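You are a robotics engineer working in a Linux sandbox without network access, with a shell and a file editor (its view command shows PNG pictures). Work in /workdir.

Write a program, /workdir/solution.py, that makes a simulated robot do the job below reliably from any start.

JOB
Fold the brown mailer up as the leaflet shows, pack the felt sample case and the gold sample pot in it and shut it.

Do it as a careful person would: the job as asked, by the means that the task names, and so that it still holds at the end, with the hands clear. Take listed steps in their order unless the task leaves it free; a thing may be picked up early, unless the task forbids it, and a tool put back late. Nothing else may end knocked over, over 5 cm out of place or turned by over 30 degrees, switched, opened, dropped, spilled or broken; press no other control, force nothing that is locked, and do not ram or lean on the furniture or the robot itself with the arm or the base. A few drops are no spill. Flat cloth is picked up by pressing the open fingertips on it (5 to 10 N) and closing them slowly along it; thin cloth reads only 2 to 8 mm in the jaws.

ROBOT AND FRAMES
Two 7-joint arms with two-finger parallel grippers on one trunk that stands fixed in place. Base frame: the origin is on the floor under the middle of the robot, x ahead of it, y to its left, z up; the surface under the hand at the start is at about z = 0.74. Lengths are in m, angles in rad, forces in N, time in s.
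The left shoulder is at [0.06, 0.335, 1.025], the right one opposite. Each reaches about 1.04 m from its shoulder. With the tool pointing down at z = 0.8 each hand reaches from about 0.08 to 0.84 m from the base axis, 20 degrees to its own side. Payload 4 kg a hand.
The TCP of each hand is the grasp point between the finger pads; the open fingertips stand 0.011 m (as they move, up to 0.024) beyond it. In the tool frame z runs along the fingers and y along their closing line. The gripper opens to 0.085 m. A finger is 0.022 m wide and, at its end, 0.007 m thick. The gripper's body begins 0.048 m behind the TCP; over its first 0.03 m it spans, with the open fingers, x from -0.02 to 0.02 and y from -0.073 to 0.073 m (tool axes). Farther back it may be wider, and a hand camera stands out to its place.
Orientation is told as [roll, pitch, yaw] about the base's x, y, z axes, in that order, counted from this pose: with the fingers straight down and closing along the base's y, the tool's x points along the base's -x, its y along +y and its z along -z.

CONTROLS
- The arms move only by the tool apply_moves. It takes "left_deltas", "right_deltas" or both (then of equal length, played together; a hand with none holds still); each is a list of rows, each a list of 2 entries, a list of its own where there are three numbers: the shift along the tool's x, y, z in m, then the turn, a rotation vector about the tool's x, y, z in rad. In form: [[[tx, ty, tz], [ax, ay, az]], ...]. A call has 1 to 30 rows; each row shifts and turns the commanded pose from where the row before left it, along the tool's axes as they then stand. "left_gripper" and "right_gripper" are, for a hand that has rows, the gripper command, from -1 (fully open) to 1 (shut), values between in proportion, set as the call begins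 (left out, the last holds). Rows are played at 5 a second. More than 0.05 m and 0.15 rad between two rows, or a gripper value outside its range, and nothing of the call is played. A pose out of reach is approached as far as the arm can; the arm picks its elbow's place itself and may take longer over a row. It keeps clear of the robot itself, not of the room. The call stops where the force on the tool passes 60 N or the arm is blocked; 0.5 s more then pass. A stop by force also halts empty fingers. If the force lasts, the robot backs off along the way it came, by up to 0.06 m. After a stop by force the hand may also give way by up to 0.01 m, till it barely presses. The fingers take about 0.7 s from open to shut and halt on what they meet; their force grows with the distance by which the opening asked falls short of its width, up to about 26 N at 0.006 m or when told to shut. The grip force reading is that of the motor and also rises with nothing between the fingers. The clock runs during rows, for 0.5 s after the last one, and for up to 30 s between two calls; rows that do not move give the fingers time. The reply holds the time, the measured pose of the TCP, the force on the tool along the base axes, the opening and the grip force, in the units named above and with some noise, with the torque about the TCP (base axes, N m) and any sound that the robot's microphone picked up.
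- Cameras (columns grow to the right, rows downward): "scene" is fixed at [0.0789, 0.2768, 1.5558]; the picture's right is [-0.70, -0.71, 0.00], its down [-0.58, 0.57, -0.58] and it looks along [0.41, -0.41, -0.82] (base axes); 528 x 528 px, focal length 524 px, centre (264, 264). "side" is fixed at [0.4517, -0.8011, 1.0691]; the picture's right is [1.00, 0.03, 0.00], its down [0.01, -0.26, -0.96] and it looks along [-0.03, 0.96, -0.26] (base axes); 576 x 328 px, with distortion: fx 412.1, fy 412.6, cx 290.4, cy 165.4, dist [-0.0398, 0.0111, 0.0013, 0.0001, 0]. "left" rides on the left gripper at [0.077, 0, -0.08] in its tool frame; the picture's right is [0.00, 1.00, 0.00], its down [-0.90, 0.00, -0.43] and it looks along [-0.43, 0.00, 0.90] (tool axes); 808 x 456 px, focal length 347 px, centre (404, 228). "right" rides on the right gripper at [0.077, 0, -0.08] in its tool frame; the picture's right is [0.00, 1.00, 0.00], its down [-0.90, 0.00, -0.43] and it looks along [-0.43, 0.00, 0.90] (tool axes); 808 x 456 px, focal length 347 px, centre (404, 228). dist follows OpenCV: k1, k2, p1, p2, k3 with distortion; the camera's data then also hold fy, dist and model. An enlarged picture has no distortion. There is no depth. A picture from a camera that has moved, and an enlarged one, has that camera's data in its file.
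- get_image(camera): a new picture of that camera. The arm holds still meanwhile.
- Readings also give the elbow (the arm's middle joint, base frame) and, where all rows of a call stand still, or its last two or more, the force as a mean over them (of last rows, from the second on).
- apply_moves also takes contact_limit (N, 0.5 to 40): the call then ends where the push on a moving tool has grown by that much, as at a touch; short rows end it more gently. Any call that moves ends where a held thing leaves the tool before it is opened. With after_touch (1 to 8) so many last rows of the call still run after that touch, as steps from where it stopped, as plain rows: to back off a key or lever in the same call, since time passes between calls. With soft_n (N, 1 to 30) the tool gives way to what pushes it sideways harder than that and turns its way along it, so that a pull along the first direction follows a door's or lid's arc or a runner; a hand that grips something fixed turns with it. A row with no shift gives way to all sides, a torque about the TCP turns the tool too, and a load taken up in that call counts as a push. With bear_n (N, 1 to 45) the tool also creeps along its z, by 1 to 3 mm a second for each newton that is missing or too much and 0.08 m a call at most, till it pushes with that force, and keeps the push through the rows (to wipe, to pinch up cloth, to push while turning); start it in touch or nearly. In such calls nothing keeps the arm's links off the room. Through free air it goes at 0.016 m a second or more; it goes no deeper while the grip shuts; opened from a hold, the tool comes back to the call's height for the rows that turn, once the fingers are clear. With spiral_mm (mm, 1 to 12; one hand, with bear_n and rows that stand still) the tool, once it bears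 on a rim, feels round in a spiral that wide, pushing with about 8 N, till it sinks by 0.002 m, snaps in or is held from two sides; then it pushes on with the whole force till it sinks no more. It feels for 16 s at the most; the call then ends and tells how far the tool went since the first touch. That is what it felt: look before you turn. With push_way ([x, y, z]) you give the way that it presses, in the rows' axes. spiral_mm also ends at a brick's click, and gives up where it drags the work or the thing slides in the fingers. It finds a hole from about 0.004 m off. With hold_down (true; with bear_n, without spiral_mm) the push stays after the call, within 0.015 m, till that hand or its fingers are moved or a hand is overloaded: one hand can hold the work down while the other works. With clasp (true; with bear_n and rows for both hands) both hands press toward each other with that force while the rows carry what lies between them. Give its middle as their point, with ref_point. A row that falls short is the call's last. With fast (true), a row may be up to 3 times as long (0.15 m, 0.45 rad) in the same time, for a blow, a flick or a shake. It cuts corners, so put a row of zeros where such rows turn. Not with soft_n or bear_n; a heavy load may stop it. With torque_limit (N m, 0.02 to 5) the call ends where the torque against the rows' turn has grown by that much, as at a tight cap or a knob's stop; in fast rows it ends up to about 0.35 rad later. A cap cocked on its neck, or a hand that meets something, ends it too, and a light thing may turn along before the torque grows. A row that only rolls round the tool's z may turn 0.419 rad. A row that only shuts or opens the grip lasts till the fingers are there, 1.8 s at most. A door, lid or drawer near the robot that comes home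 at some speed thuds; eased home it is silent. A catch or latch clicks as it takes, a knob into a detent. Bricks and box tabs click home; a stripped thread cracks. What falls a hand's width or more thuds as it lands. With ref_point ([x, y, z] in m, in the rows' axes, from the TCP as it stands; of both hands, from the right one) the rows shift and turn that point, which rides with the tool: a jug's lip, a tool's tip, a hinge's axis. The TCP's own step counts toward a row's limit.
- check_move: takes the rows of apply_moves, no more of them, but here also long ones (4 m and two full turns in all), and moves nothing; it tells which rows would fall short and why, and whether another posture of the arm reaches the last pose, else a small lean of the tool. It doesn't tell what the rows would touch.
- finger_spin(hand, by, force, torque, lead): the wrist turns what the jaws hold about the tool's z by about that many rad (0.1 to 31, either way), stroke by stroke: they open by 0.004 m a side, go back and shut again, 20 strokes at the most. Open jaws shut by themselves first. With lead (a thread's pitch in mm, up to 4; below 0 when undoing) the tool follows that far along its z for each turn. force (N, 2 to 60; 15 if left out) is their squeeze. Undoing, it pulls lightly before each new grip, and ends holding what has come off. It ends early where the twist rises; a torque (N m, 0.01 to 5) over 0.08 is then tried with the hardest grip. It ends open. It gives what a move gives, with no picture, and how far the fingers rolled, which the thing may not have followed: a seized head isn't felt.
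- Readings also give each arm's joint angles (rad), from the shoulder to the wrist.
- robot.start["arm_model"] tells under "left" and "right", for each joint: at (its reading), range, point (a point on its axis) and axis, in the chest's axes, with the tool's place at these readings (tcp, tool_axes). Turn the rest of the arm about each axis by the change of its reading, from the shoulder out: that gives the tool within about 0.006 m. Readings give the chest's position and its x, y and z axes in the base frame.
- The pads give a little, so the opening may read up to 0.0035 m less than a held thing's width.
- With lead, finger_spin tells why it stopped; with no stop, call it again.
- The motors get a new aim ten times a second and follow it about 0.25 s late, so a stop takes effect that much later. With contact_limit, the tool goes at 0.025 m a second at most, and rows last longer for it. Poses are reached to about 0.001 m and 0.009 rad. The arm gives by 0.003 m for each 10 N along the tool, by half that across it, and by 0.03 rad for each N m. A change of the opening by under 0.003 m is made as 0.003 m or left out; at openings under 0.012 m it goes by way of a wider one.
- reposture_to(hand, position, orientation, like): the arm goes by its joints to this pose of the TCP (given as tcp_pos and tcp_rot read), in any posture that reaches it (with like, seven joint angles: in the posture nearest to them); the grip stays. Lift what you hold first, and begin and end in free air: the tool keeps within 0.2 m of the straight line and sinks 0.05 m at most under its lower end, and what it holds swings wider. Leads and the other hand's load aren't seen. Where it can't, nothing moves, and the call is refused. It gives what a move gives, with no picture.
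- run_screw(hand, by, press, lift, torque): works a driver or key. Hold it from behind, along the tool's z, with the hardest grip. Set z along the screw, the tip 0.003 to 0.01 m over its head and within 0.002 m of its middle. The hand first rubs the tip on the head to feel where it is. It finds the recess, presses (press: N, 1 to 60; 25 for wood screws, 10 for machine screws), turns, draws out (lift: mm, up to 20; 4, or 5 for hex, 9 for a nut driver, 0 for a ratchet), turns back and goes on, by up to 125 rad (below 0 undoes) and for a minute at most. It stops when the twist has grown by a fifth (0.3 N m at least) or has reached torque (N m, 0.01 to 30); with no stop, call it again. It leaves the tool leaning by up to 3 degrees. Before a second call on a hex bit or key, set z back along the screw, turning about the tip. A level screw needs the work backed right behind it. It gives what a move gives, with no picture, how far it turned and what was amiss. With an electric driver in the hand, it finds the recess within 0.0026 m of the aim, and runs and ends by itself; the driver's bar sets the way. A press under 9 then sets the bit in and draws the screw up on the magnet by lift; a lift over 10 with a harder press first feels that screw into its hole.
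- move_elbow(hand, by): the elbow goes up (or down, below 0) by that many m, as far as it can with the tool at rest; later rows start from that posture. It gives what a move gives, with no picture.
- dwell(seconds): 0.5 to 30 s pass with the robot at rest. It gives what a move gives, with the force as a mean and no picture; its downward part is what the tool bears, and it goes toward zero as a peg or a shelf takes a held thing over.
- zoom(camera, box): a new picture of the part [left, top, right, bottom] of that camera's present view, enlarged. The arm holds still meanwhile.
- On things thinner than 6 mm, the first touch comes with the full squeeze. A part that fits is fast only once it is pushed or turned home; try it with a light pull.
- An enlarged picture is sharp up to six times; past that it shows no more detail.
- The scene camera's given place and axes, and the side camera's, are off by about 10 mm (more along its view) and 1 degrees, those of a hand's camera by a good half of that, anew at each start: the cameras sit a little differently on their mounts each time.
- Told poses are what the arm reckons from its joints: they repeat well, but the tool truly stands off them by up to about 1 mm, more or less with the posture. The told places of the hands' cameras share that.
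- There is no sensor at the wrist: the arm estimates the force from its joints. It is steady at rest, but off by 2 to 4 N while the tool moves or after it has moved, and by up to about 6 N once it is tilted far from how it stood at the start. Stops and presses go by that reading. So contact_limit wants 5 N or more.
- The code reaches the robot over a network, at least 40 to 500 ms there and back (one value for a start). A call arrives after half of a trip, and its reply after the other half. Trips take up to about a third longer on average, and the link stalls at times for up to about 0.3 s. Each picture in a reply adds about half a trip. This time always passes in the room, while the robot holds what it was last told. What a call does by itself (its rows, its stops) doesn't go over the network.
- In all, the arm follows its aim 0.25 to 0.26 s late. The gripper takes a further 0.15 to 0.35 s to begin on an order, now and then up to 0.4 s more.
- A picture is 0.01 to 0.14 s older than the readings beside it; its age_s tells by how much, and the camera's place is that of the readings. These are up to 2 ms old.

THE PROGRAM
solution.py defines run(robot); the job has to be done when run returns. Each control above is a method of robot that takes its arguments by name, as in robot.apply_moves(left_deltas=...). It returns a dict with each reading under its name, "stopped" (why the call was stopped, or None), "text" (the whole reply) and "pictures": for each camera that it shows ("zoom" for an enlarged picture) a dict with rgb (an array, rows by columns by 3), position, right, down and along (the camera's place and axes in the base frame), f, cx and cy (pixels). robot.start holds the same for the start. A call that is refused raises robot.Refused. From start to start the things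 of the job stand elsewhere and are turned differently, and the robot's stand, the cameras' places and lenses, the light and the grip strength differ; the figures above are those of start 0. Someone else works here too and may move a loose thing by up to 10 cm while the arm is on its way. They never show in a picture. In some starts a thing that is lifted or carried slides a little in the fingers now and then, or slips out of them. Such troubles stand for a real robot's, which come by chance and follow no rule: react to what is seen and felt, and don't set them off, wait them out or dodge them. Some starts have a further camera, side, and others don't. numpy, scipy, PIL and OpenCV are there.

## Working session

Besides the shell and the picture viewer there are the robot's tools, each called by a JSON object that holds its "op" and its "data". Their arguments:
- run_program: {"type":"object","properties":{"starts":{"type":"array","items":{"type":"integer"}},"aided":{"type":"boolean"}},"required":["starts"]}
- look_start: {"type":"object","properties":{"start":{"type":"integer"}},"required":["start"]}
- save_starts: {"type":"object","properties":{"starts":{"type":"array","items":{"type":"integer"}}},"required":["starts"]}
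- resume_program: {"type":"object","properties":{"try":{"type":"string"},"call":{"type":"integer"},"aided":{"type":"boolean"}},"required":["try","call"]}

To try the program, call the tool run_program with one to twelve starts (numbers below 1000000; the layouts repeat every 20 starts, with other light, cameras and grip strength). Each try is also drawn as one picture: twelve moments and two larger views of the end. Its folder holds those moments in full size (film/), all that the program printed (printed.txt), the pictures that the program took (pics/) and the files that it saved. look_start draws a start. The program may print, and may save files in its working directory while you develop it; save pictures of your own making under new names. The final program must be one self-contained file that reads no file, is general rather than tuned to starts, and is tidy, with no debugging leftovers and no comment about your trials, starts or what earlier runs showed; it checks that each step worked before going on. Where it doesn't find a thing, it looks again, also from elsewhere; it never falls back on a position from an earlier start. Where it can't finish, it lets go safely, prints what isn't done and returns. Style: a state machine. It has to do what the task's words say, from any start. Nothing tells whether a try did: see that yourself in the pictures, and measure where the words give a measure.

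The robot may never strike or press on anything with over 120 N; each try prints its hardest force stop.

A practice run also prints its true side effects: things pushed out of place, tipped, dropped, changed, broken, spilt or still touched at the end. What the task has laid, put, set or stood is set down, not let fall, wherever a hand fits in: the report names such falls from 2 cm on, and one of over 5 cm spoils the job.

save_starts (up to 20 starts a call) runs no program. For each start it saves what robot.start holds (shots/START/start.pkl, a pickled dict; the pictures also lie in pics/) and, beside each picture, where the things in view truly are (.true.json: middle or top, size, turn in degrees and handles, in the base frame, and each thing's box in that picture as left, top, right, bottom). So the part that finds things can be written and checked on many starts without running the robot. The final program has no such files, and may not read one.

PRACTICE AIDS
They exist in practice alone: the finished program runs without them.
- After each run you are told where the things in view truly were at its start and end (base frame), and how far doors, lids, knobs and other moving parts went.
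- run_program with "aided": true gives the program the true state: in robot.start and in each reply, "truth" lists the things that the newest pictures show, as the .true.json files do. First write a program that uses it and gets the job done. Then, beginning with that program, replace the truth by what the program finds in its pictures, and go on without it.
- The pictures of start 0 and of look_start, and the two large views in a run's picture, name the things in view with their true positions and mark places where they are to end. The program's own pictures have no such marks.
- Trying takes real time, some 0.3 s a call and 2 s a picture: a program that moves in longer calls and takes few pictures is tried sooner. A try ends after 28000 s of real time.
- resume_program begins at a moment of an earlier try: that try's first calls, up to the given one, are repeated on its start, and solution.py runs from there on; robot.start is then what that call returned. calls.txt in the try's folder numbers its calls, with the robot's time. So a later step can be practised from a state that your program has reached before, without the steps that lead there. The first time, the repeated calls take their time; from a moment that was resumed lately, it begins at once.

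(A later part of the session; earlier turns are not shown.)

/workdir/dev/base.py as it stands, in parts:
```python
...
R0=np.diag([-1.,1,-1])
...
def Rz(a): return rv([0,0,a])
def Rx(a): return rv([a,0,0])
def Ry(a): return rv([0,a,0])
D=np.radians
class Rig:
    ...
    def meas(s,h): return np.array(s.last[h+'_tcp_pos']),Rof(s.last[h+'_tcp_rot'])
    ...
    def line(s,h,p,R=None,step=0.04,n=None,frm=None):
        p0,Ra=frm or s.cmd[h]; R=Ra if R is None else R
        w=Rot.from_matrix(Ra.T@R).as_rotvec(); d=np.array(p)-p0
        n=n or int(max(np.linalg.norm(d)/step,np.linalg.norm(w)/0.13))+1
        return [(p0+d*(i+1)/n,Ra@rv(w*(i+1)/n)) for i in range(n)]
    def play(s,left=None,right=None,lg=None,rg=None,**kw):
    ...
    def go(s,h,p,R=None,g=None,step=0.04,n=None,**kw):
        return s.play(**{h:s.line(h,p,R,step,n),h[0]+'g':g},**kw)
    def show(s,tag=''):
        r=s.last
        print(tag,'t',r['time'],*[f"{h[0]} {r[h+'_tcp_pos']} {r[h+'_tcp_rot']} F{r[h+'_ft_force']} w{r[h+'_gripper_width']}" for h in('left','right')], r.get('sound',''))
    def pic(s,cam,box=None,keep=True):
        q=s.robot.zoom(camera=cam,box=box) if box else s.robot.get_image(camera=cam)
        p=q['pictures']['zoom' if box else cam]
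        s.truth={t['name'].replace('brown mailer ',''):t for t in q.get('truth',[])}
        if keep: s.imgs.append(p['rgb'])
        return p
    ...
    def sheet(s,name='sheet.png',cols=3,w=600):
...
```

View /workdir/runs/007_start14/sheet.png

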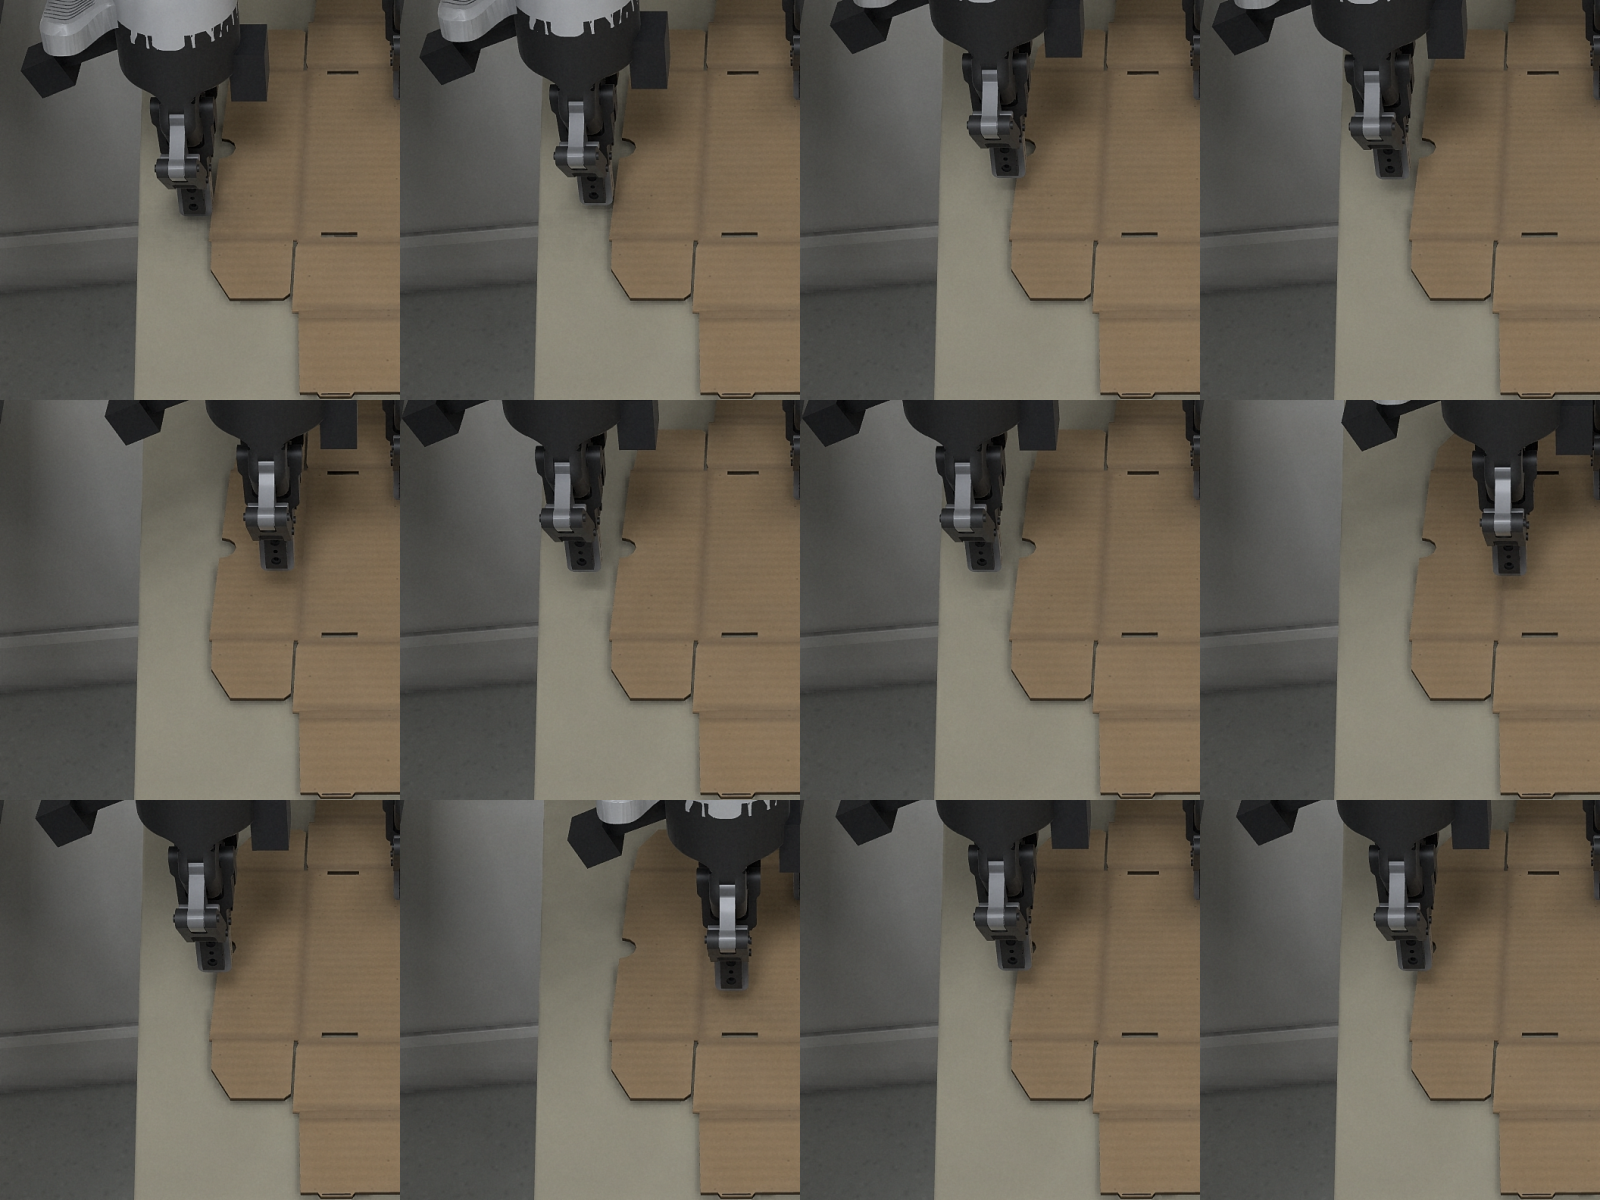

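```bash
cd /workdir; cat > dev/e3.py <<'E'
def run(robot):
    g=Rig(robot)
    c=np.array([0.4665,-0.018,0]); B=Rz(D(-96.6))
    W=lambda x,y,z: c+B@np.array([x,y,0])/1000+[0,0,0.74+z/1000]
    R=Rz(D(-6.6))@R0
    def look(tag):
        r=g.last; g.pic('scene',[130,240,270,380]); b=g.truth['brown mailer']
        print(tag,np.round(B.T@(g.meas('right')[0]-c-[0,0,0.74])*1000,1),r['right_ft_force'],r['left_ft_force'],'fw',g.truth.get('front wall',{}).get('now'),b['centre'],b['yaw'],b['tilt'])
    g.go('right',W(60,-131,24.2),R,n=3)
    g.go('right',W(60,-124.3,24.2),R,n=4); look('edge')
    g.go('right',W(60,-122.8,24.2),R,n=2); look('edge')
    def arc(a0,a1,n,extra=3.5): return [(W(60,-56.5-58.8*np.cos(a)-11+extra,24.2+58.8*np.sin(a)),R) for a in D(np.linspace(a0,a1,n+1)[1:])]
    g.play(right=arc(0,10,4)); look('10')
    g.play(right=arc(10,35,6)); look('35')
    if g.truth['front wall']['now']>10:
        z=24.4+58.8*np.sin(D(35))
        g.go('right',W(60,-125,z),R,n=4); look('release')
        g.go('right',W(60,-125,26),R,n=2)
        g.go('right',W(60,-100,45),R,n=4)
        g.go('right',W(60,-56.5-12.4,65),R,n=8); look('90')
        g.go('right',W(60,-130,65),R,n=5); look('release')
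        g.go('right',W(60,-110,50),R,n=3)
        g.go('right',W(60,-56.5-12.4,65),R,n=5)
        g.go('right',W(60,-56.5-12.4+21,24+1.4+35),R,n=5); look('120')
        g.go('right',W(60,-110,65),R,n=5); look('release')
        g.go('right',W(60,-56.5-12.4,65),R,n=5)
        g.go('right',W(60,-56.5-12.4+35,24+1.4+22),R,n=5); look('145')
        g.go('right',W(60,-110,65),R,n=5); look('release')
        g.last=robot.dwell(seconds=8); look('8s')
    g.sheet(cols=5,w=300)
E
cat dev/base.py dev/e3.py > solution.py
```

```text
(no output)
```

{"op": "resume_program", "data": {"try": "006_start14", "call": 16, "aided": true}}

```text
start 14: the program ran to its end; ended at 31 s after 9 calls; force stops 0; side effects: assay box is still touched; picture: runs/008_start14/film.png
truly, at the start (base frame, m): brown mailer middle [0.466, -0.018, 0.741], turned -97.0 degrees; felt sample case middle [0.491, 0.345, 0.748], turned 49.0 degrees; brown mailer inside top [0.47, -0.018, 0.743], turned -97.0 degrees; gold sample pot middle [0.426, -0.306, 0.748], turned 153.0 degrees; brown mailer left inner wall middle [0.488, 0.169, 0.741], turned to 0.0 degrees (shut 90.0, open 0.0); brown mailer left wall top middle [0.484, 0.137, 0.741], turned to 0.0 degrees (shut 90.0, open 0.0); brown mailer left outer wall middle [0.481, 0.105, 0.741], turned to -0.0 degrees (shut 90.0, open 0.0); brown mailer left back ear middle [0.564, 0.087, 0.741], turned to 0.0 degrees (shut 90.0, open 0.0); brown mailer left front ear middle [0.396, 0.106, 0.741], turned to -0.0 degrees (shut 90.0, open 0.0); brown mailer left lid wing middle [0.649, 0.066, 0.741], turned to 0.0 degrees (shut 90.0, open 0.0); brown mailer right inner wall middle [0.445, -0.205, 0.741], turned to 0.0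 degrees (shut 90.0, open 0.0); brown mailer right wall top middle [0.448, -0.172, 0.741], turned to 0.0 degrees (shut 90.0, open 0.0); brown mailer back wall middle [0.552, -0.028, 0.741], turned to -0.0 degrees (shut 90.0, open 0.0); brown mailer right outer wall middle [0.452, -0.14, 0.741], turned to -0.0 degrees (shut 90.0, open 0.0); brown mailer right back ear middle [0.537, -0.141, 0.741], turned to 0.0 degrees (shut 90.0, open 0.0); brown mailer front wall middle [0.381, -0.008, 0.741], turned to 0.0 degrees (shut 90.0, open 0.0)
truly, at the end (base frame, m): brown mailer middle [0.469, -0.019, 0.741], turned -96.0 degrees; brown mailer inside top [0.473, -0.019, 0.743], turned -96.0 degrees; gold sample pot middle [0.426, -0.306, 0.748], turned 153.0 degrees; brown mailer left outer wall middle [0.481, 0.104, 0.741], turned to 0.0 degrees (shut 90.0, open 0.0); brown mailer right front ear middle [0.373, -0.124, 0.742], turned to 0.0 degrees (shut 90.0, open 0.0); brown mailer front wall middle [0.384, -0.01, 0.742], turned to 1.0 degrees (shut 90.0, open 0.0); brown mailer left back ear middle [0.565, 0.087, 0.742], turned to 0.0 degrees (shut 90.0, open 0.0); brown mailer back wall middle [0.555, -0.027, 0.741], turned to 0.0 degrees (shut 90.0, open 0.0); brown mailer left wall top middle [0.485, 0.137, 0.742], turned to -0.0 degrees (shut 90.0, open 0.0); brown mailer left front ear middle [0.396, 0.104, 0.742], turned to 0.0 degrees (shut 90.0, open 0.0); brown mailer left inner wall middle [0.488, 0.169, 0.742], turned to -0.0 degrees (shut 90.0, open 0.0); brown mailer right outer wall middle [0.456, -0.141, 0.742], turned to 0.0 degrees (shut 90.0, open 0.0); brown mailer left lid wing middle [0.65, 0.067, 0.742], turned to 0.0 degrees (shut 90.0,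 open 0.0); brown mailer right wall top middle [0.453, -0.174, 0.742], turned to -0.0 degrees (shut 90.0, open 0.0); brown mailer lid middle [0.638, -0.036, 0.742], turned to -0.0 degrees (shut 90.0, open 0.0); brown mailer right inner wall middle [0.45, -0.206, 0.742], turned to -0.0 degrees (shut 90.0, open 0.0)
truly, parts that move: brown mailer left inner wall turns from 90 (shut) to 0 (open) degrees: 0 at the start, 0 to 0 on the way, -0 at the end; brown mailer left wall top turns from 90 (shut) to 0 (open) degrees: 0 at the start, 0 to 0 on the way, -0 at the end; brown mailer left outer wall turns from 90 (shut) to 0 (open) degrees: -0 at the start, -0 to -0 on the way, 0 at the end; brown mailer left back ear turns from 90 (shut) to 0 (open) degrees: 0 at the start, 0 to 0 on the way, 0 at the end; brown mailer left front ear turns from 90 (shut) to 0 (open) degrees: -0 at the start, -0 to -0 on the way, 0 at the end; brown mailer left lid wing turns from 90 (shut) to 0 (open) degrees: 0 at the start, 0 to 0 on the way, 0 at the end; brown mailer right inner wall turns from 90 (shut) to 0 (open) degrees: 0 at the start, 0 to 0 on the way, -0 at the end; brown mailer right wall top turns from 90 (shut) to 0 (open) degrees: 0 at the start, 0 to 0 on the way, -0 at the end
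edge [  59.8 -124.5   25. ] [-2.6, -0.4, 2.6] [-1.4, 0.5, 11.0] fw 0.0 [0.468, -0.018, 0.741] -96.0 0
edge [  60.2 -122.7   24.5] [-2.8, -0.9, 1.1] [0.5, 0.4, 12.8] fw 0.0 [0.469, -0.018, 0.741] -96.0 0
10 [  59.8 -120.5   34.8] [-0.8, -2.2, -0.5] [0.5, -0.3, 12.3] fw 1.0 [0.469, -0.019, 0.741] -96.0 0
35 [  60.6 -111.5   58.6] [0.8, -1.0, -1.4] [0.6, -0.2, 12.3] fw 1.0 [0.469, -0.019, 0.741] -96.0 0
```

```bash
cd /workdir; cat > dev/e3.py <<'E'
def run(robot):
    g=Rig(robot)
    c=np.array([0.466,-0.018,0]); B=Rz(D(-96.6))
    W=lambda x,y,z: c+B@np.array([x,y,0])/1000+[0,0,0.74+z/1000]
    R=Rz(D(-6.6))@R0
    def look(tag):
        r=g.last; g.pic('scene',[130,240,270,380]); b=g.truth['brown mailer']
        print(tag,np.round(B.T@(g.meas('right')[0]-c-[0,0,0.74])*1000,1),r['right_ft_force'],r['left_ft_force'],'fw',g.truth.get('front wall',{}).get('now'),b['centre'],b['yaw'],b['tilt'])
    RL=Rz(D(-6.6-70))@R0
    g.play(left=g.line('left',W(-30,5,30),RL),right=g.line('right',W(30,-135,60),R),lg=-1,rg=1)
    g.go('left',W(-30,5,16),n=3)
    g.go('left',g.cmd['left'][0],n=5,bear_n=20,hold_down=True); g.show('hold')
    g.go('right',W(30,-131,24.2),R,n=4)
    g.go('right',W(30,-124.3,24.2),R,n=4); look('edge')
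    g.go('right',W(30,-122.8,24.2),R,n=2); look('edge')
    def arc(a0,a1,n,extra=3.5): return [(W(30,-56.5-58.8*np.cos(a)-11+extra,24.2+58.8*np.sin(a)),R) for a in D(np.linspace(a0,a1,n+1)[1:])]
    g.play(right=arc(0,10,4)); look('10')
    g.play(right=arc(10,35,6)); look('35')
    if g.truth['front wall']['now']>10:
        z=24.4+58.8*np.sin(D(35))
        g.go('right',W(30,-125,z),R,n=4); look('release')
        g.go('right',W(30,-125,26),R,n=2)
        g.go('right',W(30,-100,45),R,n=4)
        g.go('right',W(30,-56.5-12.4,65),R,n=8); look('90')
        g.go('right',W(30,-130,65),R,n=5); look('release')
        g.last=robot.dwell(seconds=5); look('5s')
    g.sheet(cols=4,w=350)
E
cat dev/base.py dev/e3.py > solution.py
```

```text
(no output)
```

{"op": "run_program", "data": {"starts": [14], "aided": true}}

```text
start 14: the program ran to its end; ended at 14 s after 12 calls; force stops 0; side effects: assay box is still touched; picture: runs/009_start14/film.png
truly, at the start (base frame, m): brown mailer middle [0.466, -0.018, 0.741], turned -97.0 degrees; felt sample case middle [0.491, 0.345, 0.748], turned 49.0 degrees; brown mailer inside top [0.47, -0.018, 0.743], turned -97.0 degrees; gold sample pot middle [0.426, -0.306, 0.748], turned 153.0 degrees; brown mailer left inner wall middle [0.488, 0.169, 0.741], turned to 0.0 degrees (shut 90.0, open 0.0); brown mailer left wall top middle [0.484, 0.137, 0.741], turned to 0.0 degrees (shut 90.0, open 0.0); brown mailer left outer wall middle [0.481, 0.105, 0.741], turned to -0.0 degrees (shut 90.0, open 0.0); brown mailer left back ear middle [0.564, 0.087, 0.741], turned to 0.0 degrees (shut 90.0, open 0.0); brown mailer left front ear middle [0.396, 0.106, 0.741], turned to -0.0 degrees (shut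 90.0, open 0.0); brown mailer left lid wing middle [0.649, 0.066, 0.741], turned to 0.0 degrees (shut 90.0, open 0.0); brown mailer right inner wall middle [0.445, -0.205, 0.741], turned to 0.0 degrees (shut 90.0, open 0.0); brown mailer right wall top middle [0.448, -0.172, 0.741], turned to 0.0 degrees (shut 90.0, open 0.0); brown mailer back wall middle [0.552, -0.028, 0.741], turned to -0.0 degrees (shut 90.0, open 0.0); brown mailer right outer wall middle [0.452, -0.14, 0.741], turned to -0.0 degrees (shut 90.0, open 0.0); brown mailer right back ear middle [0.537, -0.141, 0.741], turned to 0.0 degrees (shut 90.0, open 0.0); brown mailer front wall middle [0.381, -0.008, 0.741], turned to 0.0 degrees (shut 90.0, open 0.0)
truly, at the end (base frame, m): brown mailer middle [0.468, -0.018, 0.741], turned -96.0 degrees; felt sample case middle [0.491, 0.345, 0.748], turned 49.0 degrees; brown mailer inside top [0.472, -0.019, 0.743], turned -96.0 degrees; gold sample pot middle [0.426, -0.306, 0.748], turned 153.0 degrees; brown mailer front wall middle [0.383, -0.009, 0.742], turned to 0.6 degrees (shut 90.0, open 0.0); brown mailer back wall middle [0.554, -0.028, 0.742], turned to 0.0 degrees (shut 90.0, open 0.0); brown mailer left outer wall middle [0.482, 0.104, 0.742], turned to 0.0 degrees (shut 90.0, open 0.0); brown mailer right front ear middle [0.371, -0.123, 0.742], turned to 0.0 degrees (shut 90.0, open 0.0); brown mailer left back ear middle [0.565, 0.086, 0.742], turned to 0.0 degrees (shut 90.0, open 0.0); brown mailer left front ear middle [0.396, 0.105, 0.742], turned to 0.0 degrees (shut 90.0, open 0.0); brown mailer left wall top middle [0.485, 0.137, 0.742], turned to -0.0 degrees (shut 90.0, open 0.0); brown mailer right outer wall middle [0.454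, -0.141, 0.741], turned to 0.0 degrees (shut 90.0, open 0.0); brown mailer left inner wall middle [0.489, 0.169, 0.742], turned to -0.0 degrees (shut 90.0, open 0.0); brown mailer right back ear middle [0.54, -0.142, 0.742], turned to 0.0 degrees (shut 90.0, open 0.0); brown mailer lid middle [0.637, -0.037, 0.742], turned to -0.0 degrees (shut 90.0, open 0.0); brown mailer right wall top middle [0.451, -0.173, 0.742], turned to -0.0 degrees (shut 90.0, open 0.0)
truly, parts that move: brown mailer left inner wall turns from 90 (shut) to 0 (open) degrees: 0 at the start, 0 to 0 on the way, -0 at the end; brown mailer left wall top turns from 90 (shut) to 0 (open) degrees: 0 at the start, 0 to 0 on the way, -0 at the end; brown mailer left outer wall turns from 90 (shut) to 0 (open) degrees: -0 at the start, -0 to -0 on the way, 0 at the end; brown mailer left back ear turns from 90 (shut) to 0 (open) degrees: 0 at the start, 0 to 0 on the way, 0 at the end; brown mailer left front ear turns from 90 (shut) to 0 (open) degrees: -0 at the start, -0 to -0 on the way, 0 at the end; brown mailer left lid wing turns from 90 (shut) to 0 (open) degrees: 0 at the start, 0 to 0 on the way, 0 at the end; brown mailer right inner wall turns from 90 (shut) to 0 (open) degrees: 0 at the start, 0 to 0 on the way, 0 at the end; brown mailer right wall top turns from 90 (shut) to 0 (open) degrees: 0 at the start, 0 to 0 on the way, -0 at the end
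hold t 5.8 l [0.4745, 0.0104, 0.7535] [0.002, -0.002, -1.335] F[-3.1, 3.4, 20.0] w0.0857 r [0.3279, -0.0331, 0.7999] [-0.002, -0.002, -0.11] F[1.3, 0.4, -0.9] w0.0 
edge [  29.9 -125.3   23.8] [-3.3, -0.9, 0.1] [-2.4, 2.6, 18.6] fw 0.0 [0.467, -0.018, 0.741] -97.0 0
edge [  30.3 -124.7   24. ] [-4.6, -0.9, 1.1] [-1.6, 2.3, 19.3] fw 0.0 [0.467, -0.018, 0.741] -97.0 0
10 [  29.8 -121.2   33.8] [-1.1, -2.0, -0.2] [-2.1, 1.7, 20.3] fw 0.6 [0.468, -0.018, 0.741] -96.0 0
35 [  30.1 -112.1   58.1] [-1.0, -0.4, -0.2] [-1.8, 1.5, 20.5] fw 0.6 [0.468, -0.018, 0.741] -96.0 0
```

```bash
cd /workdir; cat > dev/e3.py <<'E'
def run(robot):
    g=Rig(robot)
    c=np.array([0.466,-0.018,0]); B=Rz(D(-96.6))
    W=lambda x,y,z: c+B@np.array([x,y,0])/1000+[0,0,0.74+z/1000]
    def look(tag,cam='scene',box=[150,300,260,410]):
        r=g.last; g.pic(cam,box); b=g.truth['brown mailer']
        print(tag,np.round(B.T@(g.meas('right')[0]-c-[0,0,0.74])*1000,1),r['right_ft_force'],r['left_ft_force'],{k:t['now'] for k,t in g.truth.items() if abs(t.get('now',0))>0.1},b['centre'],b['yaw'])
    g.go('left',g.cmd['left'][0],n=3,bear_n=30,hold_down=True)
    # inner pad of the outer finger at the right inner wall's edge
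    R=Rz(D(-6.6))@Rx(D(6))@R0
    off=R@np.array([0,-0.0425,0.011])   # inner edge of the tip of the -y finger
    P=lambda x,z: W(x,0,z)-off
    g.go('right',W(30,-135,90)); g.go('right',P(226,40),R,g=-1); g.go('right',P(226,-3),n=10,contact_limit=6); g.show('table')
    z0=(g.meas('right')[0]+off)[2]*1000-740; print('z0',z0)
    g.go('right',P(226,z0+0.3),n=2)
    g.go('right',P(208,z0+0.3),n=10,contact_limit=6); look('edge')
    x0=(B.T@(g.meas('right')[0]+off-c))[0]*1000; print('x0',x0)
    g.go('right',P(x0-2,z0+0.3),n=2); look('press')
    g.go('right',P(x0-2.5,z0+3),n=3); look('3')
    g.go('right',P(x0-3.5,z0+10),n=3); look('10')
    g.go('right',P(x0-8,z0+25),n=3); look('25')
    g.go('right',P(x0+5,z0+25),n=3); look('rel')
    # the finger's back at the front wall's edge
    R=Rz(D(-6.6+90))@R0
    g.go('right',W(200,0,90),g=1); g.go('right',W(30,-135,90),R); g.go('right',W(30,-130,20),n=12,contact_limit=6)
    z0=g.meas('right')[0][2]*1000-740; print('z0',z0)
    g.go('right',W(30,-130,z0+0.3),n=2)
    g.go('right',W(30,-112,z0+0.3),n=10,contact_limit=6); bx=[130,260,240,370]; look('edge',box=bx)
    y0=(B.T@(g.meas('right')[0]-c))[1]*1000
    g.go('right',W(30,y0+2,z0+0.3),n=2); look('press',box=bx)
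    g.go('right',W(30,y0+2.5,z0+3),n=3); look('3',box=bx)
    g.go('right',W(30,y0+3.5,z0+10),n=3); look('10',box=bx)
    g.sheet(cols=5,w=320)
E
cat dev/base.py dev/e3.py > solution.py
```

```text
(no output)
```

{"op": "resume_program", "data": {"try": "009_start14", "call": 3, "aided": true}}

```text
start 14: the program ran to its end; ended at 41 s after 29 calls; force stops 0; side effects: assay box is still touched; picture: runs/010_start14/film.png
truly, at the start (base frame, m): brown mailer middle [0.466, -0.018, 0.741], turned -97.0 degrees; felt sample case middle [0.491, 0.345, 0.748], turned 49.0 degrees; brown mailer inside top [0.47, -0.018, 0.743], turned -97.0 degrees; gold sample pot middle [0.426, -0.306, 0.748], turned 153.0 degrees; brown mailer left inner wall middle [0.488, 0.169, 0.741], turned to 0.0 degrees (shut 90.0, open 0.0); brown mailer left wall top middle [0.484, 0.137, 0.741], turned to 0.0 degrees (shut 90.0, open 0.0); brown mailer left outer wall middle [0.481, 0.105, 0.741], turned to -0.0 degrees (shut 90.0, open 0.0); brown mailer left back ear middle [0.564, 0.087, 0.741], turned to 0.0 degrees (shut 90.0, open 0.0); brown mailer left front ear middle [0.396, 0.106, 0.741], turned to -0.0 degrees (shut 90.0, open 0.0); brown mailer left lid wing middle [0.649, 0.066, 0.741], turned to 0.0 degrees (shut 90.0, open 0.0); brown mailer right inner wall middle [0.445, -0.205, 0.741], turned to 0.0 degrees (shut 90.0, open 0.0); brown mailer right wall top middle [0.448, -0.172, 0.741], turned to 0.0 degrees (shut 90.0, open 0.0); brown mailer back wall middle [0.552, -0.028, 0.741], turned to -0.0 degrees (shut 90.0, open 0.0); brown mailer right outer wall middle [0.452, -0.14, 0.741], turned to -0.0 degrees (shut 90.0,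 open 0.0); brown mailer right back ear middle [0.537, -0.141, 0.741], turned to 0.0 degrees (shut 90.0, open 0.0); brown mailer front wall middle [0.381, -0.008, 0.741], turned to 0.0 degrees (shut 90.0, open 0.0)
truly, at the end (base frame, m): brown mailer middle [0.467, -0.018, 0.741], turned -97.0 degrees; felt sample case middle [0.491, 0.345, 0.748], turned 49.0 degrees; brown mailer inside top [0.471, -0.019, 0.743], turned -97.0 degrees; gold sample pot middle [0.426, -0.306, 0.748], turned 153.0 degrees; brown mailer front wall middle [0.382, -0.008, 0.742], turned to 0.2 degrees (shut 90.0, open 0.0); brown mailer back wall middle [0.553, -0.028, 0.741], turned to 0.0 degrees (shut 90.0, open 0.0); brown mailer left outer wall middle [0.482, 0.104, 0.741], turned to 0.0 degrees (shut 90.0, open 0.0); brown mailer right front ear middle [0.37, -0.123, 0.742], turned to 0.0 degrees (shut 90.0, open 0.0); brown mailer left back ear middle [0.565, 0.086, 0.742], turned to 0.0 degrees (shut 90.0, open 0.0); brown mailer left front ear middle [0.397, 0.105, 0.742], turned to 0.0 degrees (shut 90.0, open 0.0); brown mailer left wall top middle [0.485, 0.136, 0.742], turned to -0.0 degrees (shut 90.0, open 0.0); brown mailer right outer wall middle [0.453, -0.141, 0.742], turned to 0.1 degrees (shut 90.0, open 0.0); brown mailer left inner wall middle [0.489, 0.168, 0.742], turned to -0.0 degrees (shut 90.0, open 0.0); brown mailer right back ear middle [0.538, -0.142, 0.742], turned to 0.0 degrees (shut 90.0, open 0.0); brown mailer lid middle [0.637, -0.038, 0.742], turned to -0.0 degrees (shut 90.0, open 0.0); brown mailer right wall top middle [0.449, -0.173, 0.742], turned to 0.1 degrees (shut 90.0, open 0.0)
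truly, parts that move: brown mailer left inner wall turns from 90 (shut) to 0 (open) degrees: 0 at the start, 0 to 0 on the way, -0 at the end; brown mailer left wall top turns from 90 (shut) to 0 (open) degrees: 0 at the start, 0 to 0 on the way, -0 at the end; brown mailer left outer wall turns from 90 (shut) to 0 (open) degrees: -0 at the start, -0 to -0 on the way, 0 at the end; brown mailer left back ear turns from 90 (shut) to 0 (open) degrees: 0 at the start, 0 to 0 on the way, 0 at the end; brown mailer left front ear turns from 90 (shut) to 0 (open) degrees: -0 at the start, -0 to -0 on the way, 0 at the end; brown mailer left lid wing turns from 90 (shut) to 0 (open) degrees: 0 at the start, 0 to 0 on the way, 0 at the end; brown mailer right inner wall turns from 90 (shut) to 0 (open) degrees: 0 at the start, 0 to 9.9 on the way, 0.3 at the end; brown mailer right wall top turns from 90 (shut) to 0 (open) degrees: 0 at the start, 0 to 10.1 on the way, 0.1 at the end
  # stopped in row 10 (right hand): the force on the tool changed by as much as was asked; the commanded pose now lies on the row's line, as far along as the tool got
table t 12.8 l [0.4748, 0.0103, 0.7534] [0.0, -0.003, -1.335] F[-4.9, 5.5, 29.4] w0.0857 r [0.4445, -0.2013, 0.7558] [0.107, 0.004, -0.119] F[0.1, -0.3, 1.7] w0.0851 
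z0 0.41779946207373087
  # stopped in row 9 (right hand): the force on the tool changed by as much as was asked; the commanded pose now lies on the row's line, as far along as the tool got
edge [174.  -0.  16.] [-0.7, -2.3, -1.4] [-4.6, 5.3, 29.0] {} [0.467, -0.018, 0.741] -97.0
x0 215.0709243628133
press [173.9  -0.   16. ] [-0.5, -4.9, -1.4] [-4.7, 5.2, 29.1] {} [0.467, -0.018, 0.741] -97.0
3 [173.7  -0.   18. ] [-0.6, -6.5, -1.8] [-4.5, 5.3, 28.9] {'right inner wall': 0.4, 'right wall top': 0.5, 'right outer wall': 0.5} [0.467, -0.018, 0.741] -97.0
10 [ 1.734e+02 -1.000e-01  2.500e+01] [-0.6, -6.5, -0.5] [-4.6, 5.4, 29.0] {'right inner wall': 2.9, 'right wall top': 3.0, 'right outer wall': 1.5} [0.467, -0.018, 0.741] -97.0
25 [169.3   0.2  40.4] [-1.8, -7.0, 0.5] [-4.2, 5.0, 28.9] {'right inner wall': 9.9, 'right wall top': 10.1, 'right outer wall': 1.9} [0.467, -0.018, 0.741] -97.0
rel [178.7  -0.3  40.9] [-1.5, -0.6, -0.1] [-3.7, 4.4, 30.3] {'right inner wall': 0.3} [0.467, -0.018, 0.741] -97.0
  # stopped in row 12 (right hand): the force on the tool changed by as much as was asked; the commanded pose now lies on the row's line, as far along as the tool got
z0 24.0
  # stopped in row 10 (right hand): the force on the tool changed by as much as was asked; the commanded pose now lies on the row's line, as far along as the tool got
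edge [  30.3 -119.6   24.1] [-1.0, -3.4, -1.3] [-2.8, 3.4, 30.0] {} [0.467, -0.018, 0.741] -97.0
press [  30.  -119.4   24.4] [-3.9, -2.3, -1.1] [-2.8, 3.3, 29.9] {} [0.467, -0.018, 0.741] -97.0
3 [  30.2 -118.9   25.9] [-5.3, -2.2, -1.8] [-2.7, 3.4, 29.8] {'front wall': 1.6} [0.467, -0.018, 0.741] -97.0
10 [  29.4 -115.4   34.2] [-1.3, -3.1, -0.5] [-2.9, 3.1, 29.7] {'front wall': 0.2} [0.467, -0.018, 0.741] -97.0
```

```bash
cd /workdir; cat > dev/e3.py <<'E'
def run(robot):
    g=Rig(robot)
    c=np.array([0.466,-0.018,0]); B=Rz(D(-96.6))
    W=lambda x,y,z: c+B@np.array([x,y,0])/1000+[0,0,0.74+z/1000]
    def look(tag,cam='side',box=[170,150,290,250]):
        r=g.last; g.pic(cam,box); b=g.truth['brown mailer']
        print(tag,r['time'],np.round(B.T@(g.meas('right')[0]+off-c-[0,0,0.74])*1000,1),r['right_ft_force'],{k:t['now'] for k,t in g.truth.items() if abs(t.get('now',0))>0.2},b['centre'],b['yaw'],b['tilt'])
    RL=Rz(D(-6.6-75))@R0
    R=Rz(D(-6.6+90))@Rx(D(-6))@R0
    off=R@np.array([0,0.0425,0.011])
    P=lambda y,z: W(35,y,z)-off
    g.play(left=g.line('left',W(-115,0,30),RL),right=g.line('right',P(-122,30),R),lg=-1,rg=-1)
    g.go('left',W(-115,0,16),n=3)
    g.go('left',g.cmd['left'][0],n=5,bear_n=35,hold_down=True); g.show('hold')
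    g.go('right',P(-122,0.8),n=4)
    g.go('right',P(-112.5,0.8),n=4); look('edge')
    def arc(a0,a1,n,extra=2.8): return [(P(-56.5-58.8*np.cos(a)+extra,0.8+58.8*np.sin(a)),R) for a in D(np.linspace(a0,a1,n+1)[1:])]
    g.play(right=arc(0,40,8)); look('40')
    if g.truth['front wall']['now']>10:
        def push(a,r=42): return (P(-56.5-r*np.cos(D(a))-1.4*np.sin(D(a)),1.4+r*np.sin(D(a))-1.4*np.cos(D(a))),R)
        g.play(right=[(P(-95,36),R),(P(-85,36),R),(P(-75,36),R)]+[push(70)]); look('70')
        g.play(right=[push(a) for a in (60,50,40,30,20,15)]); look('release')
        g.play(right=[push(a) for a in (30,45,60,75,90)]); look('90')
        g.play(right=[push(a) for a in (75,60,45,30,20)]); look('release')
        g.last=robot.dwell(seconds=4); look('4s')
        g.play(right=[push(a) for a in (30,45,60,75,90,105,120)]); look('120')
        g.play(right=[push(a) for a in (105,90,75,60,45,30)]); look('release')
        g.play(right=[push(a) for a in (45,60,75,90,105,120,135,150)]); look('150')
        g.play(right=[push(a) for a in (135,120,105,90,75,60,45)]); look('release')
        g.last=robot.dwell(seconds=10); look('10s')
    g.sheet(cols=4,w=400)
E
cat dev/base.py dev/e3.py > solution.py
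```

```text
(no output)
```

{"op": "run_program", "data": {"starts": [14], "aided": true}}

```text
start 14: the program ran to its end; ended at 13 s after 8 calls; force stops 0; side effects: assay box is still touched; assay box left side is still touched; picture: runs/011_start14/film.png
truly, at the start (base frame, m): brown mailer middle [0.466, -0.018, 0.741], turned -97.0 degrees; felt sample case middle [0.491, 0.345, 0.748], turned 49.0 degrees; brown mailer inside top [0.47, -0.018, 0.743], turned -97.0 degrees; gold sample pot middle [0.426, -0.306, 0.748], turned 153.0 degrees; brown mailer left inner wall middle [0.488, 0.169, 0.741], turned to 0.0 degrees (shut 90.0, open 0.0); brown mailer left wall top middle [0.484, 0.137, 0.741], turned to 0.0 degrees (shut 90.0, open 0.0); brown mailer left outer wall middle [0.481, 0.105, 0.741], turned to -0.0 degrees (shut 90.0, open 0.0); brown mailer left back ear middle [0.564, 0.087, 0.741], turned to 0.0 degrees (shut 90.0, open 0.0); brown mailer left front ear middle [0.396, 0.106, 0.741], turned to -0.0 degrees (shut 90.0, open 0.0); brown mailer left lid wing middle [0.649, 0.066, 0.741], turned to 0.0 degrees (shut 90.0, open 0.0); brown mailer right inner wall middle [0.445, -0.205, 0.741], turned to 0.0 degrees (shut 90.0, open 0.0); brown mailer right wall top middle [0.448, -0.172, 0.741], turned to 0.0 degrees (shut 90.0, open 0.0); brown mailer back wall middle [0.552, -0.028, 0.741], turned to -0.0 degrees (shut 90.0, open 0.0); brown mailer right outer wall middle [0.452, -0.14, 0.741], turned to -0.0 degrees (shut 90.0, open 0.0); brown mailer right back ear middle [0.537, -0.141, 0.741], turned to 0.0 degrees (shut 90.0, open 0.0); brown mailer front wall middle [0.381, -0.008, 0.741],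 turned to 0.0 degrees (shut 90.0, open 0.0)
truly, at the end (base frame, m): brown mailer middle [0.467, -0.018, 0.742], turned -97.0 degrees; felt sample case middle [0.491, 0.345, 0.748], turned 49.0 degrees; brown mailer inside top [0.47, -0.018, 0.743], turned -97.0 degrees; gold sample pot middle [0.426, -0.306, 0.748], turned 153.0 degrees; brown mailer left outer wall middle [0.481, 0.104, 0.741], turned to 0.1 degrees (shut 90.0, open 0.0); brown mailer left wall top middle [0.485, 0.137, 0.741], turned to 0.4 degrees (shut 90.0, open 0.0); brown mailer front wall middle [0.381, -0.008, 0.742], turned to 0.0 degrees (shut 90.0, open 0.0); brown mailer left inner wall middle [0.488, 0.169, 0.742], turned to -0.0 degrees (shut 90.0, open 0.0); brown mailer left front ear middle [0.396, 0.106, 0.741], turned to 0.2 degrees (shut 90.0, open 0.0); brown mailer left back ear middle [0.564, 0.087, 0.741], turned to 0.2 degrees (shut 90.0, open 0.0); brown mailer right front ear middle [0.369, -0.122, 0.742], turned to -0.0 degrees (shut 90.0, open 0.0); brown mailer right outer wall middle [0.452, -0.14, 0.742], turned to -0.0 degrees (shut 90.0, open 0.0); brown mailer right wall top middle [0.448, -0.173, 0.742], turned to -0.0 degrees (shut 90.0, open 0.0); brown mailer back wall middle [0.552, -0.028, 0.742], turned to 0.0 degrees (shut 90.0, open 0.0); brown mailer right inner wall middle [0.445, -0.205, 0.742], turned to -0.0 degrees (shut 90.0, open 0.0); brown mailer right back ear middle [0.537, -0.142, 0.742], turned to -0.0 degrees (shut 90.0, open 0.0)
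truly, parts that move: brown mailer left inner wall turns from 90 (shut) to 0 (open) degrees: 0 at the start, 0 to 0 on the way, -0 at the end; brown mailer left wall top turns from 90 (shut) to 0 (open) degrees: 0 at the start, 0 to 0.4 on the way, 0.4 at the end; brown mailer left outer wall turns from 90 (shut) to 0 (open) degrees: -0 at the start, -0 to 0.1 on the way, 0.1 at the end; brown mailer left back ear turns from 90 (shut) to 0 (open) degrees: 0 at the start, 0 to 0.2 on the way, 0.2 at the end; brown mailer left front ear turns from 90 (shut) to 0 (open) degrees: -0 at the start, -0 to 0.2 on the way, 0.2 at the end; brown mailer left lid wing turns from 90 (shut) to 0 (open) degrees: 0 at the start, 0 to 0.1 on the way, 0.1 at the end; brown mailer right inner wall turns from 90 (shut) to 0 (open) degrees: 0 at the start, 0 to 0 on the way, -0 at the end; brown mailer right wall top turns from 90 (shut) to 0 (open) degrees: 0 at the start, 0 to 0 on the way, -0 at the end
hold t 6.1 l [0.4799, 0.0962, 0.7533] [-0.002, -0.003, -1.423] F[-4.9, 5.5, 34.4] w0.0857 r [0.3807, -0.0439, 0.7854] [-0.105, 0.003, 1.459] F[-1.0, -0.6, -1.4] w0.0851 
edge 9.7 [  35.4 -112.7    2. ] [-2.0, 0.3, 3.3] {'left wall top': 0.4} [0.466, -0.018, 0.741] -97.0 0
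40 13.0 [ 35.7 -98.8  38.4] [-1.4, -1.0, -0.2] {'left wall top': 0.4} [0.467, -0.018, 0.742] -97.0 0
```

```bash
cd /workdir; python3 - <<'E'
s=open('dev/e3.py').read()
s=s.replace("""    g.play(left=g.line('left',W(-115,0,30),RL),right=g.line('right',P(-122,30),R),lg=-1,rg=-1)
    g.go('left',W(-115,0,16),n=3)
    g.go('left',g.cmd['left'][0],n=5,bear_n=35,hold_down=True); g.show('hold')
    g.go('right',P(-122,0.8),n=4)
    g.go('right',P(-112.5,0.8),n=4); look('edge')
""","""    g.go('right',P(-122,-0.7),R,n=4); g.show('down')
    g.go('right',P(-112,-0.7),n=4); look('edge')
""").replace("extra=2.8","extra=3.3")
open('dev/e3.py','w').write(s)
E
cat dev/base.py dev/e3.py > solution.py
```

```text
(no output)
```

{"op": "resume_program", "data": {"try": "011_start14", "call": 3, "aided": true}}

```text
start 14: the program ran to its end; ended at 13 s after 5 calls; force stops 0; side effects: assay box is still touched; assay box left side is still touched; picture: runs/012_start14/film.png
truly, at the start (base frame, m): brown mailer middle [0.466, -0.018, 0.741], turned -97.0 degrees; felt sample case middle [0.491, 0.345, 0.748], turned 49.0 degrees; brown mailer inside top [0.47, -0.018, 0.743], turned -97.0 degrees; gold sample pot middle [0.426, -0.306, 0.748], turned 153.0 degrees; brown mailer left inner wall middle [0.488, 0.169, 0.741], turned to 0.0 degrees (shut 90.0, open 0.0); brown mailer left wall top middle [0.484, 0.137, 0.741], turned to 0.0 degrees (shut 90.0, open 0.0); brown mailer left outer wall middle [0.481, 0.105, 0.741], turned to -0.0 degrees (shut 90.0, open 0.0); brown mailer left back ear middle [0.564, 0.087, 0.741], turned to 0.0 degrees (shut 90.0, open 0.0); brown mailer left front ear middle [0.396, 0.106, 0.741], turned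 to -0.0 degrees (shut 90.0, open 0.0); brown mailer left lid wing middle [0.649, 0.066, 0.741], turned to 0.0 degrees (shut 90.0, open 0.0); brown mailer right inner wall middle [0.445, -0.205, 0.741], turned to 0.0 degrees (shut 90.0, open 0.0); brown mailer right wall top middle [0.448, -0.172, 0.741], turned to 0.0 degrees (shut 90.0, open 0.0); brown mailer back wall middle [0.552, -0.028, 0.741], turned to -0.0 degrees (shut 90.0, open 0.0); brown mailer right outer wall middle [0.452, -0.14, 0.741], turned to -0.0 degrees (shut 90.0, open 0.0); brown mailer right back ear middle [0.537, -0.141, 0.741], turned to 0.0 degrees (shut 90.0, open 0.0); brown mailer front wall middle [0.381, -0.008, 0.741], turned to 0.0 degrees (shut 90.0, open 0.0)
truly, at the end (base frame, m): brown mailer middle [0.468, -0.018, 0.742], turned -96.0 degrees; felt sample case middle [0.491, 0.345, 0.748], turned 49.0 degrees; brown mailer inside top [0.472, -0.019, 0.743], turned -96.0 degrees; gold sample pot middle [0.426, -0.306, 0.748], turned 153.0 degrees; brown mailer left outer wall middle [0.481, 0.104, 0.741], turned to 0.2 degrees (shut 90.0, open 0.0); brown mailer left wall top middle [0.485, 0.137, 0.741], turned to 0.4 degrees (shut 90.0, open 0.0); brown mailer front wall middle [0.383, -0.009, 0.742], turned to 0.7 degrees (shut 90.0, open 0.0); brown mailer left inner wall middle [0.488, 0.169, 0.742], turned to -0.0 degrees (shut 90.0, open 0.0); brown mailer left front ear middle [0.396, 0.105, 0.742], turned to 1.1 degrees (shut 90.0, open 0.0); brown mailer left back ear middle [0.564, 0.087, 0.742], turned to 1.1 degrees (shut 90.0, open 0.0); brown mailer right front ear middle [0.371, -0.123, 0.743], turned to -0.0 degrees (shut 90.0, open 0.0); brown mailer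 right outer wall middle [0.454, -0.141, 0.742], turned to -0.1 degrees (shut 90.0, open 0.0); brown mailer back wall middle [0.553, -0.028, 0.742], turned to -0.0 degrees (shut 90.0, open 0.0); brown mailer right wall top middle [0.451, -0.173, 0.742], turned to 0.0 degrees (shut 90.0, open 0.0); brown mailer left lid wing middle [0.649, 0.066, 0.742], turned to 1.3 degrees (shut 90.0, open 0.0); brown mailer right inner wall middle [0.447, -0.205, 0.742], turned to 0.0 degrees (shut 90.0, open 0.0)
truly, parts that move: brown mailer left inner wall turns from 90 (shut) to 0 (open) degrees: 0 at the start, 0 to 0 on the way, -0 at the end; brown mailer left wall top turns from 90 (shut) to 0 (open) degrees: 0 at the start, 0 to 0.4 on the way, 0.4 at the end; brown mailer left outer wall turns from 90 (shut) to 0 (open) degrees: -0 at the start, -0 to 0.2 on the way, 0.2 at the end; brown mailer left back ear turns from 90 (shut) to 0 (open) degrees: 0 at the start, 0 to 1.1 on the way, 1.1 at the end; brown mailer left front ear turns from 90 (shut) to 0 (open) degrees: -0 at the start, -0 to 1.1 on the way, 1.1 at the end; brown mailer left lid wing turns from 90 (shut) to 0 (open) degrees: 0 at the start, 0 to 1.3 on the way, 1.3 at the end; brown mailer right inner wall turns from 90 (shut) to 0 (open) degrees: 0 at the start, 0 to 0 on the way, 0 at the end; brown mailer right wall top turns from 90 (shut) to 0 (open) degrees: 0 at the start, 0 to 0 on the way, 0 at the end
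down t 8.2 l [0.4799, 0.0961, 0.7533] [-0.002, -0.003, -1.423] F[-5.1, 5.3, 34.6] w0.0857 r [0.3832, -0.043, 0.7557] [-0.101, -0.005, 1.451] F[-2.7, -2.6, 3.1] w0.0851 
edge 9.7 [ 3.450e+01 -1.136e+02 -1.000e-01] [-5.8, 0.0, 3.2] {'left wall top': 0.4} [0.467, -0.018, 0.742] -97.0 0
40 13.0 [ 34.8 -98.4  38.6] [-1.0, -1.3, -0.1] {'left wall top': 0.4, 'front wall': 0.7, 'left front ear': 1.1, 'left back ear': 1.1, 'left lid wing': 1.3} [0.468, -0.018, 0.742] -96.0 0
```

```bash
cd /workdir; cat > dev/e3.py <<'E'
def run(robot):
    g=Rig(robot)
    c=np.array([0.466,-0.018,0]); B=Rz(D(-96.6))
    W=lambda x,y,z: c+B@np.array([x,y,0])/1000+[0,0,0.74+z/1000]
    def look(tag,cam='side',box=[170,150,290,250]):
        r=g.last; g.pic(cam,box); b=g.truth['brown mailer']
        print(tag,r['time'],np.round(B.T@(g.meas('right')[0]+off-c-[0,0,0.74])*1000,1),r['right_ft_force'],{k:t['now'] for k,t in g.truth.items() if abs(t.get('now',0))>0.2},b['centre'],b['yaw'],b['tilt'])
    RL=Rz(D(-6.6))@Ry(D(15))@Rz(D(180))@R0
    R=Rz(D(-6.6+90))@Rx(D(-10))@R0
    off=R@np.array([0,0.02,0.0218])
    P=lambda y,z,x=25: W(x,y,z)-off
    g.go('left',[0.5,0.12,0.95],Rz(D(100))@R0)
    g.play(left=g.line('left',W(0,28,30),RL),right=g.line('right',P(-122,30,80),R),lg=-1,rg=0.06)
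    g.go('left',W(0,28,19),n=3)
    g.go('left',g.cmd['left'][0],n=5,bear_n=35,hold_down=True); g.show('hold')
    g.go('right',P(-124,20),R,n=4)
    g.go('right',P(-124,-4),R,n=10,contact_limit=6); z0=(g.meas('right')[0]+off)[2]*1000-740; print(z0)
    g.go('right',P(-110,z0-0.5),n=6); look('edge')
    def arc(a0,a1,n,extra=5.3): return [(P(-56.5-58.8*np.cos(a)+extra,z0+58.8*np.sin(a)),R) for a in D(np.linspace(a0,a1,n+1)[1:])]
    g.play(right=arc(0,10,3)); look('10')
    g.play(right=arc(10,40,5)); look('40')
    if g.truth['front wall']['now']>10:
        def push(a,r=42): return (P(-56.5-r*np.cos(D(a))-1.4*np.sin(D(a)),1.4+r*np.sin(D(a))-1.4*np.cos(D(a)),60),R)
        g.play(right=[(P(-90,36),R),(P(-85,36,35),R),(P(-75,36,50),R)]+[push(70)],rg=-1); off=R@np.array([0,0.0425,0.011])
        g.play(right=[push(70)]*2); look('70')
        g.play(right=[push(a) for a in (60,50,40,30,20,15)]); look('release')
    g.sheet(cols=4,w=400)
E
cat dev/base.py dev/e3.py > solution.py
```

```text
(no output)
```

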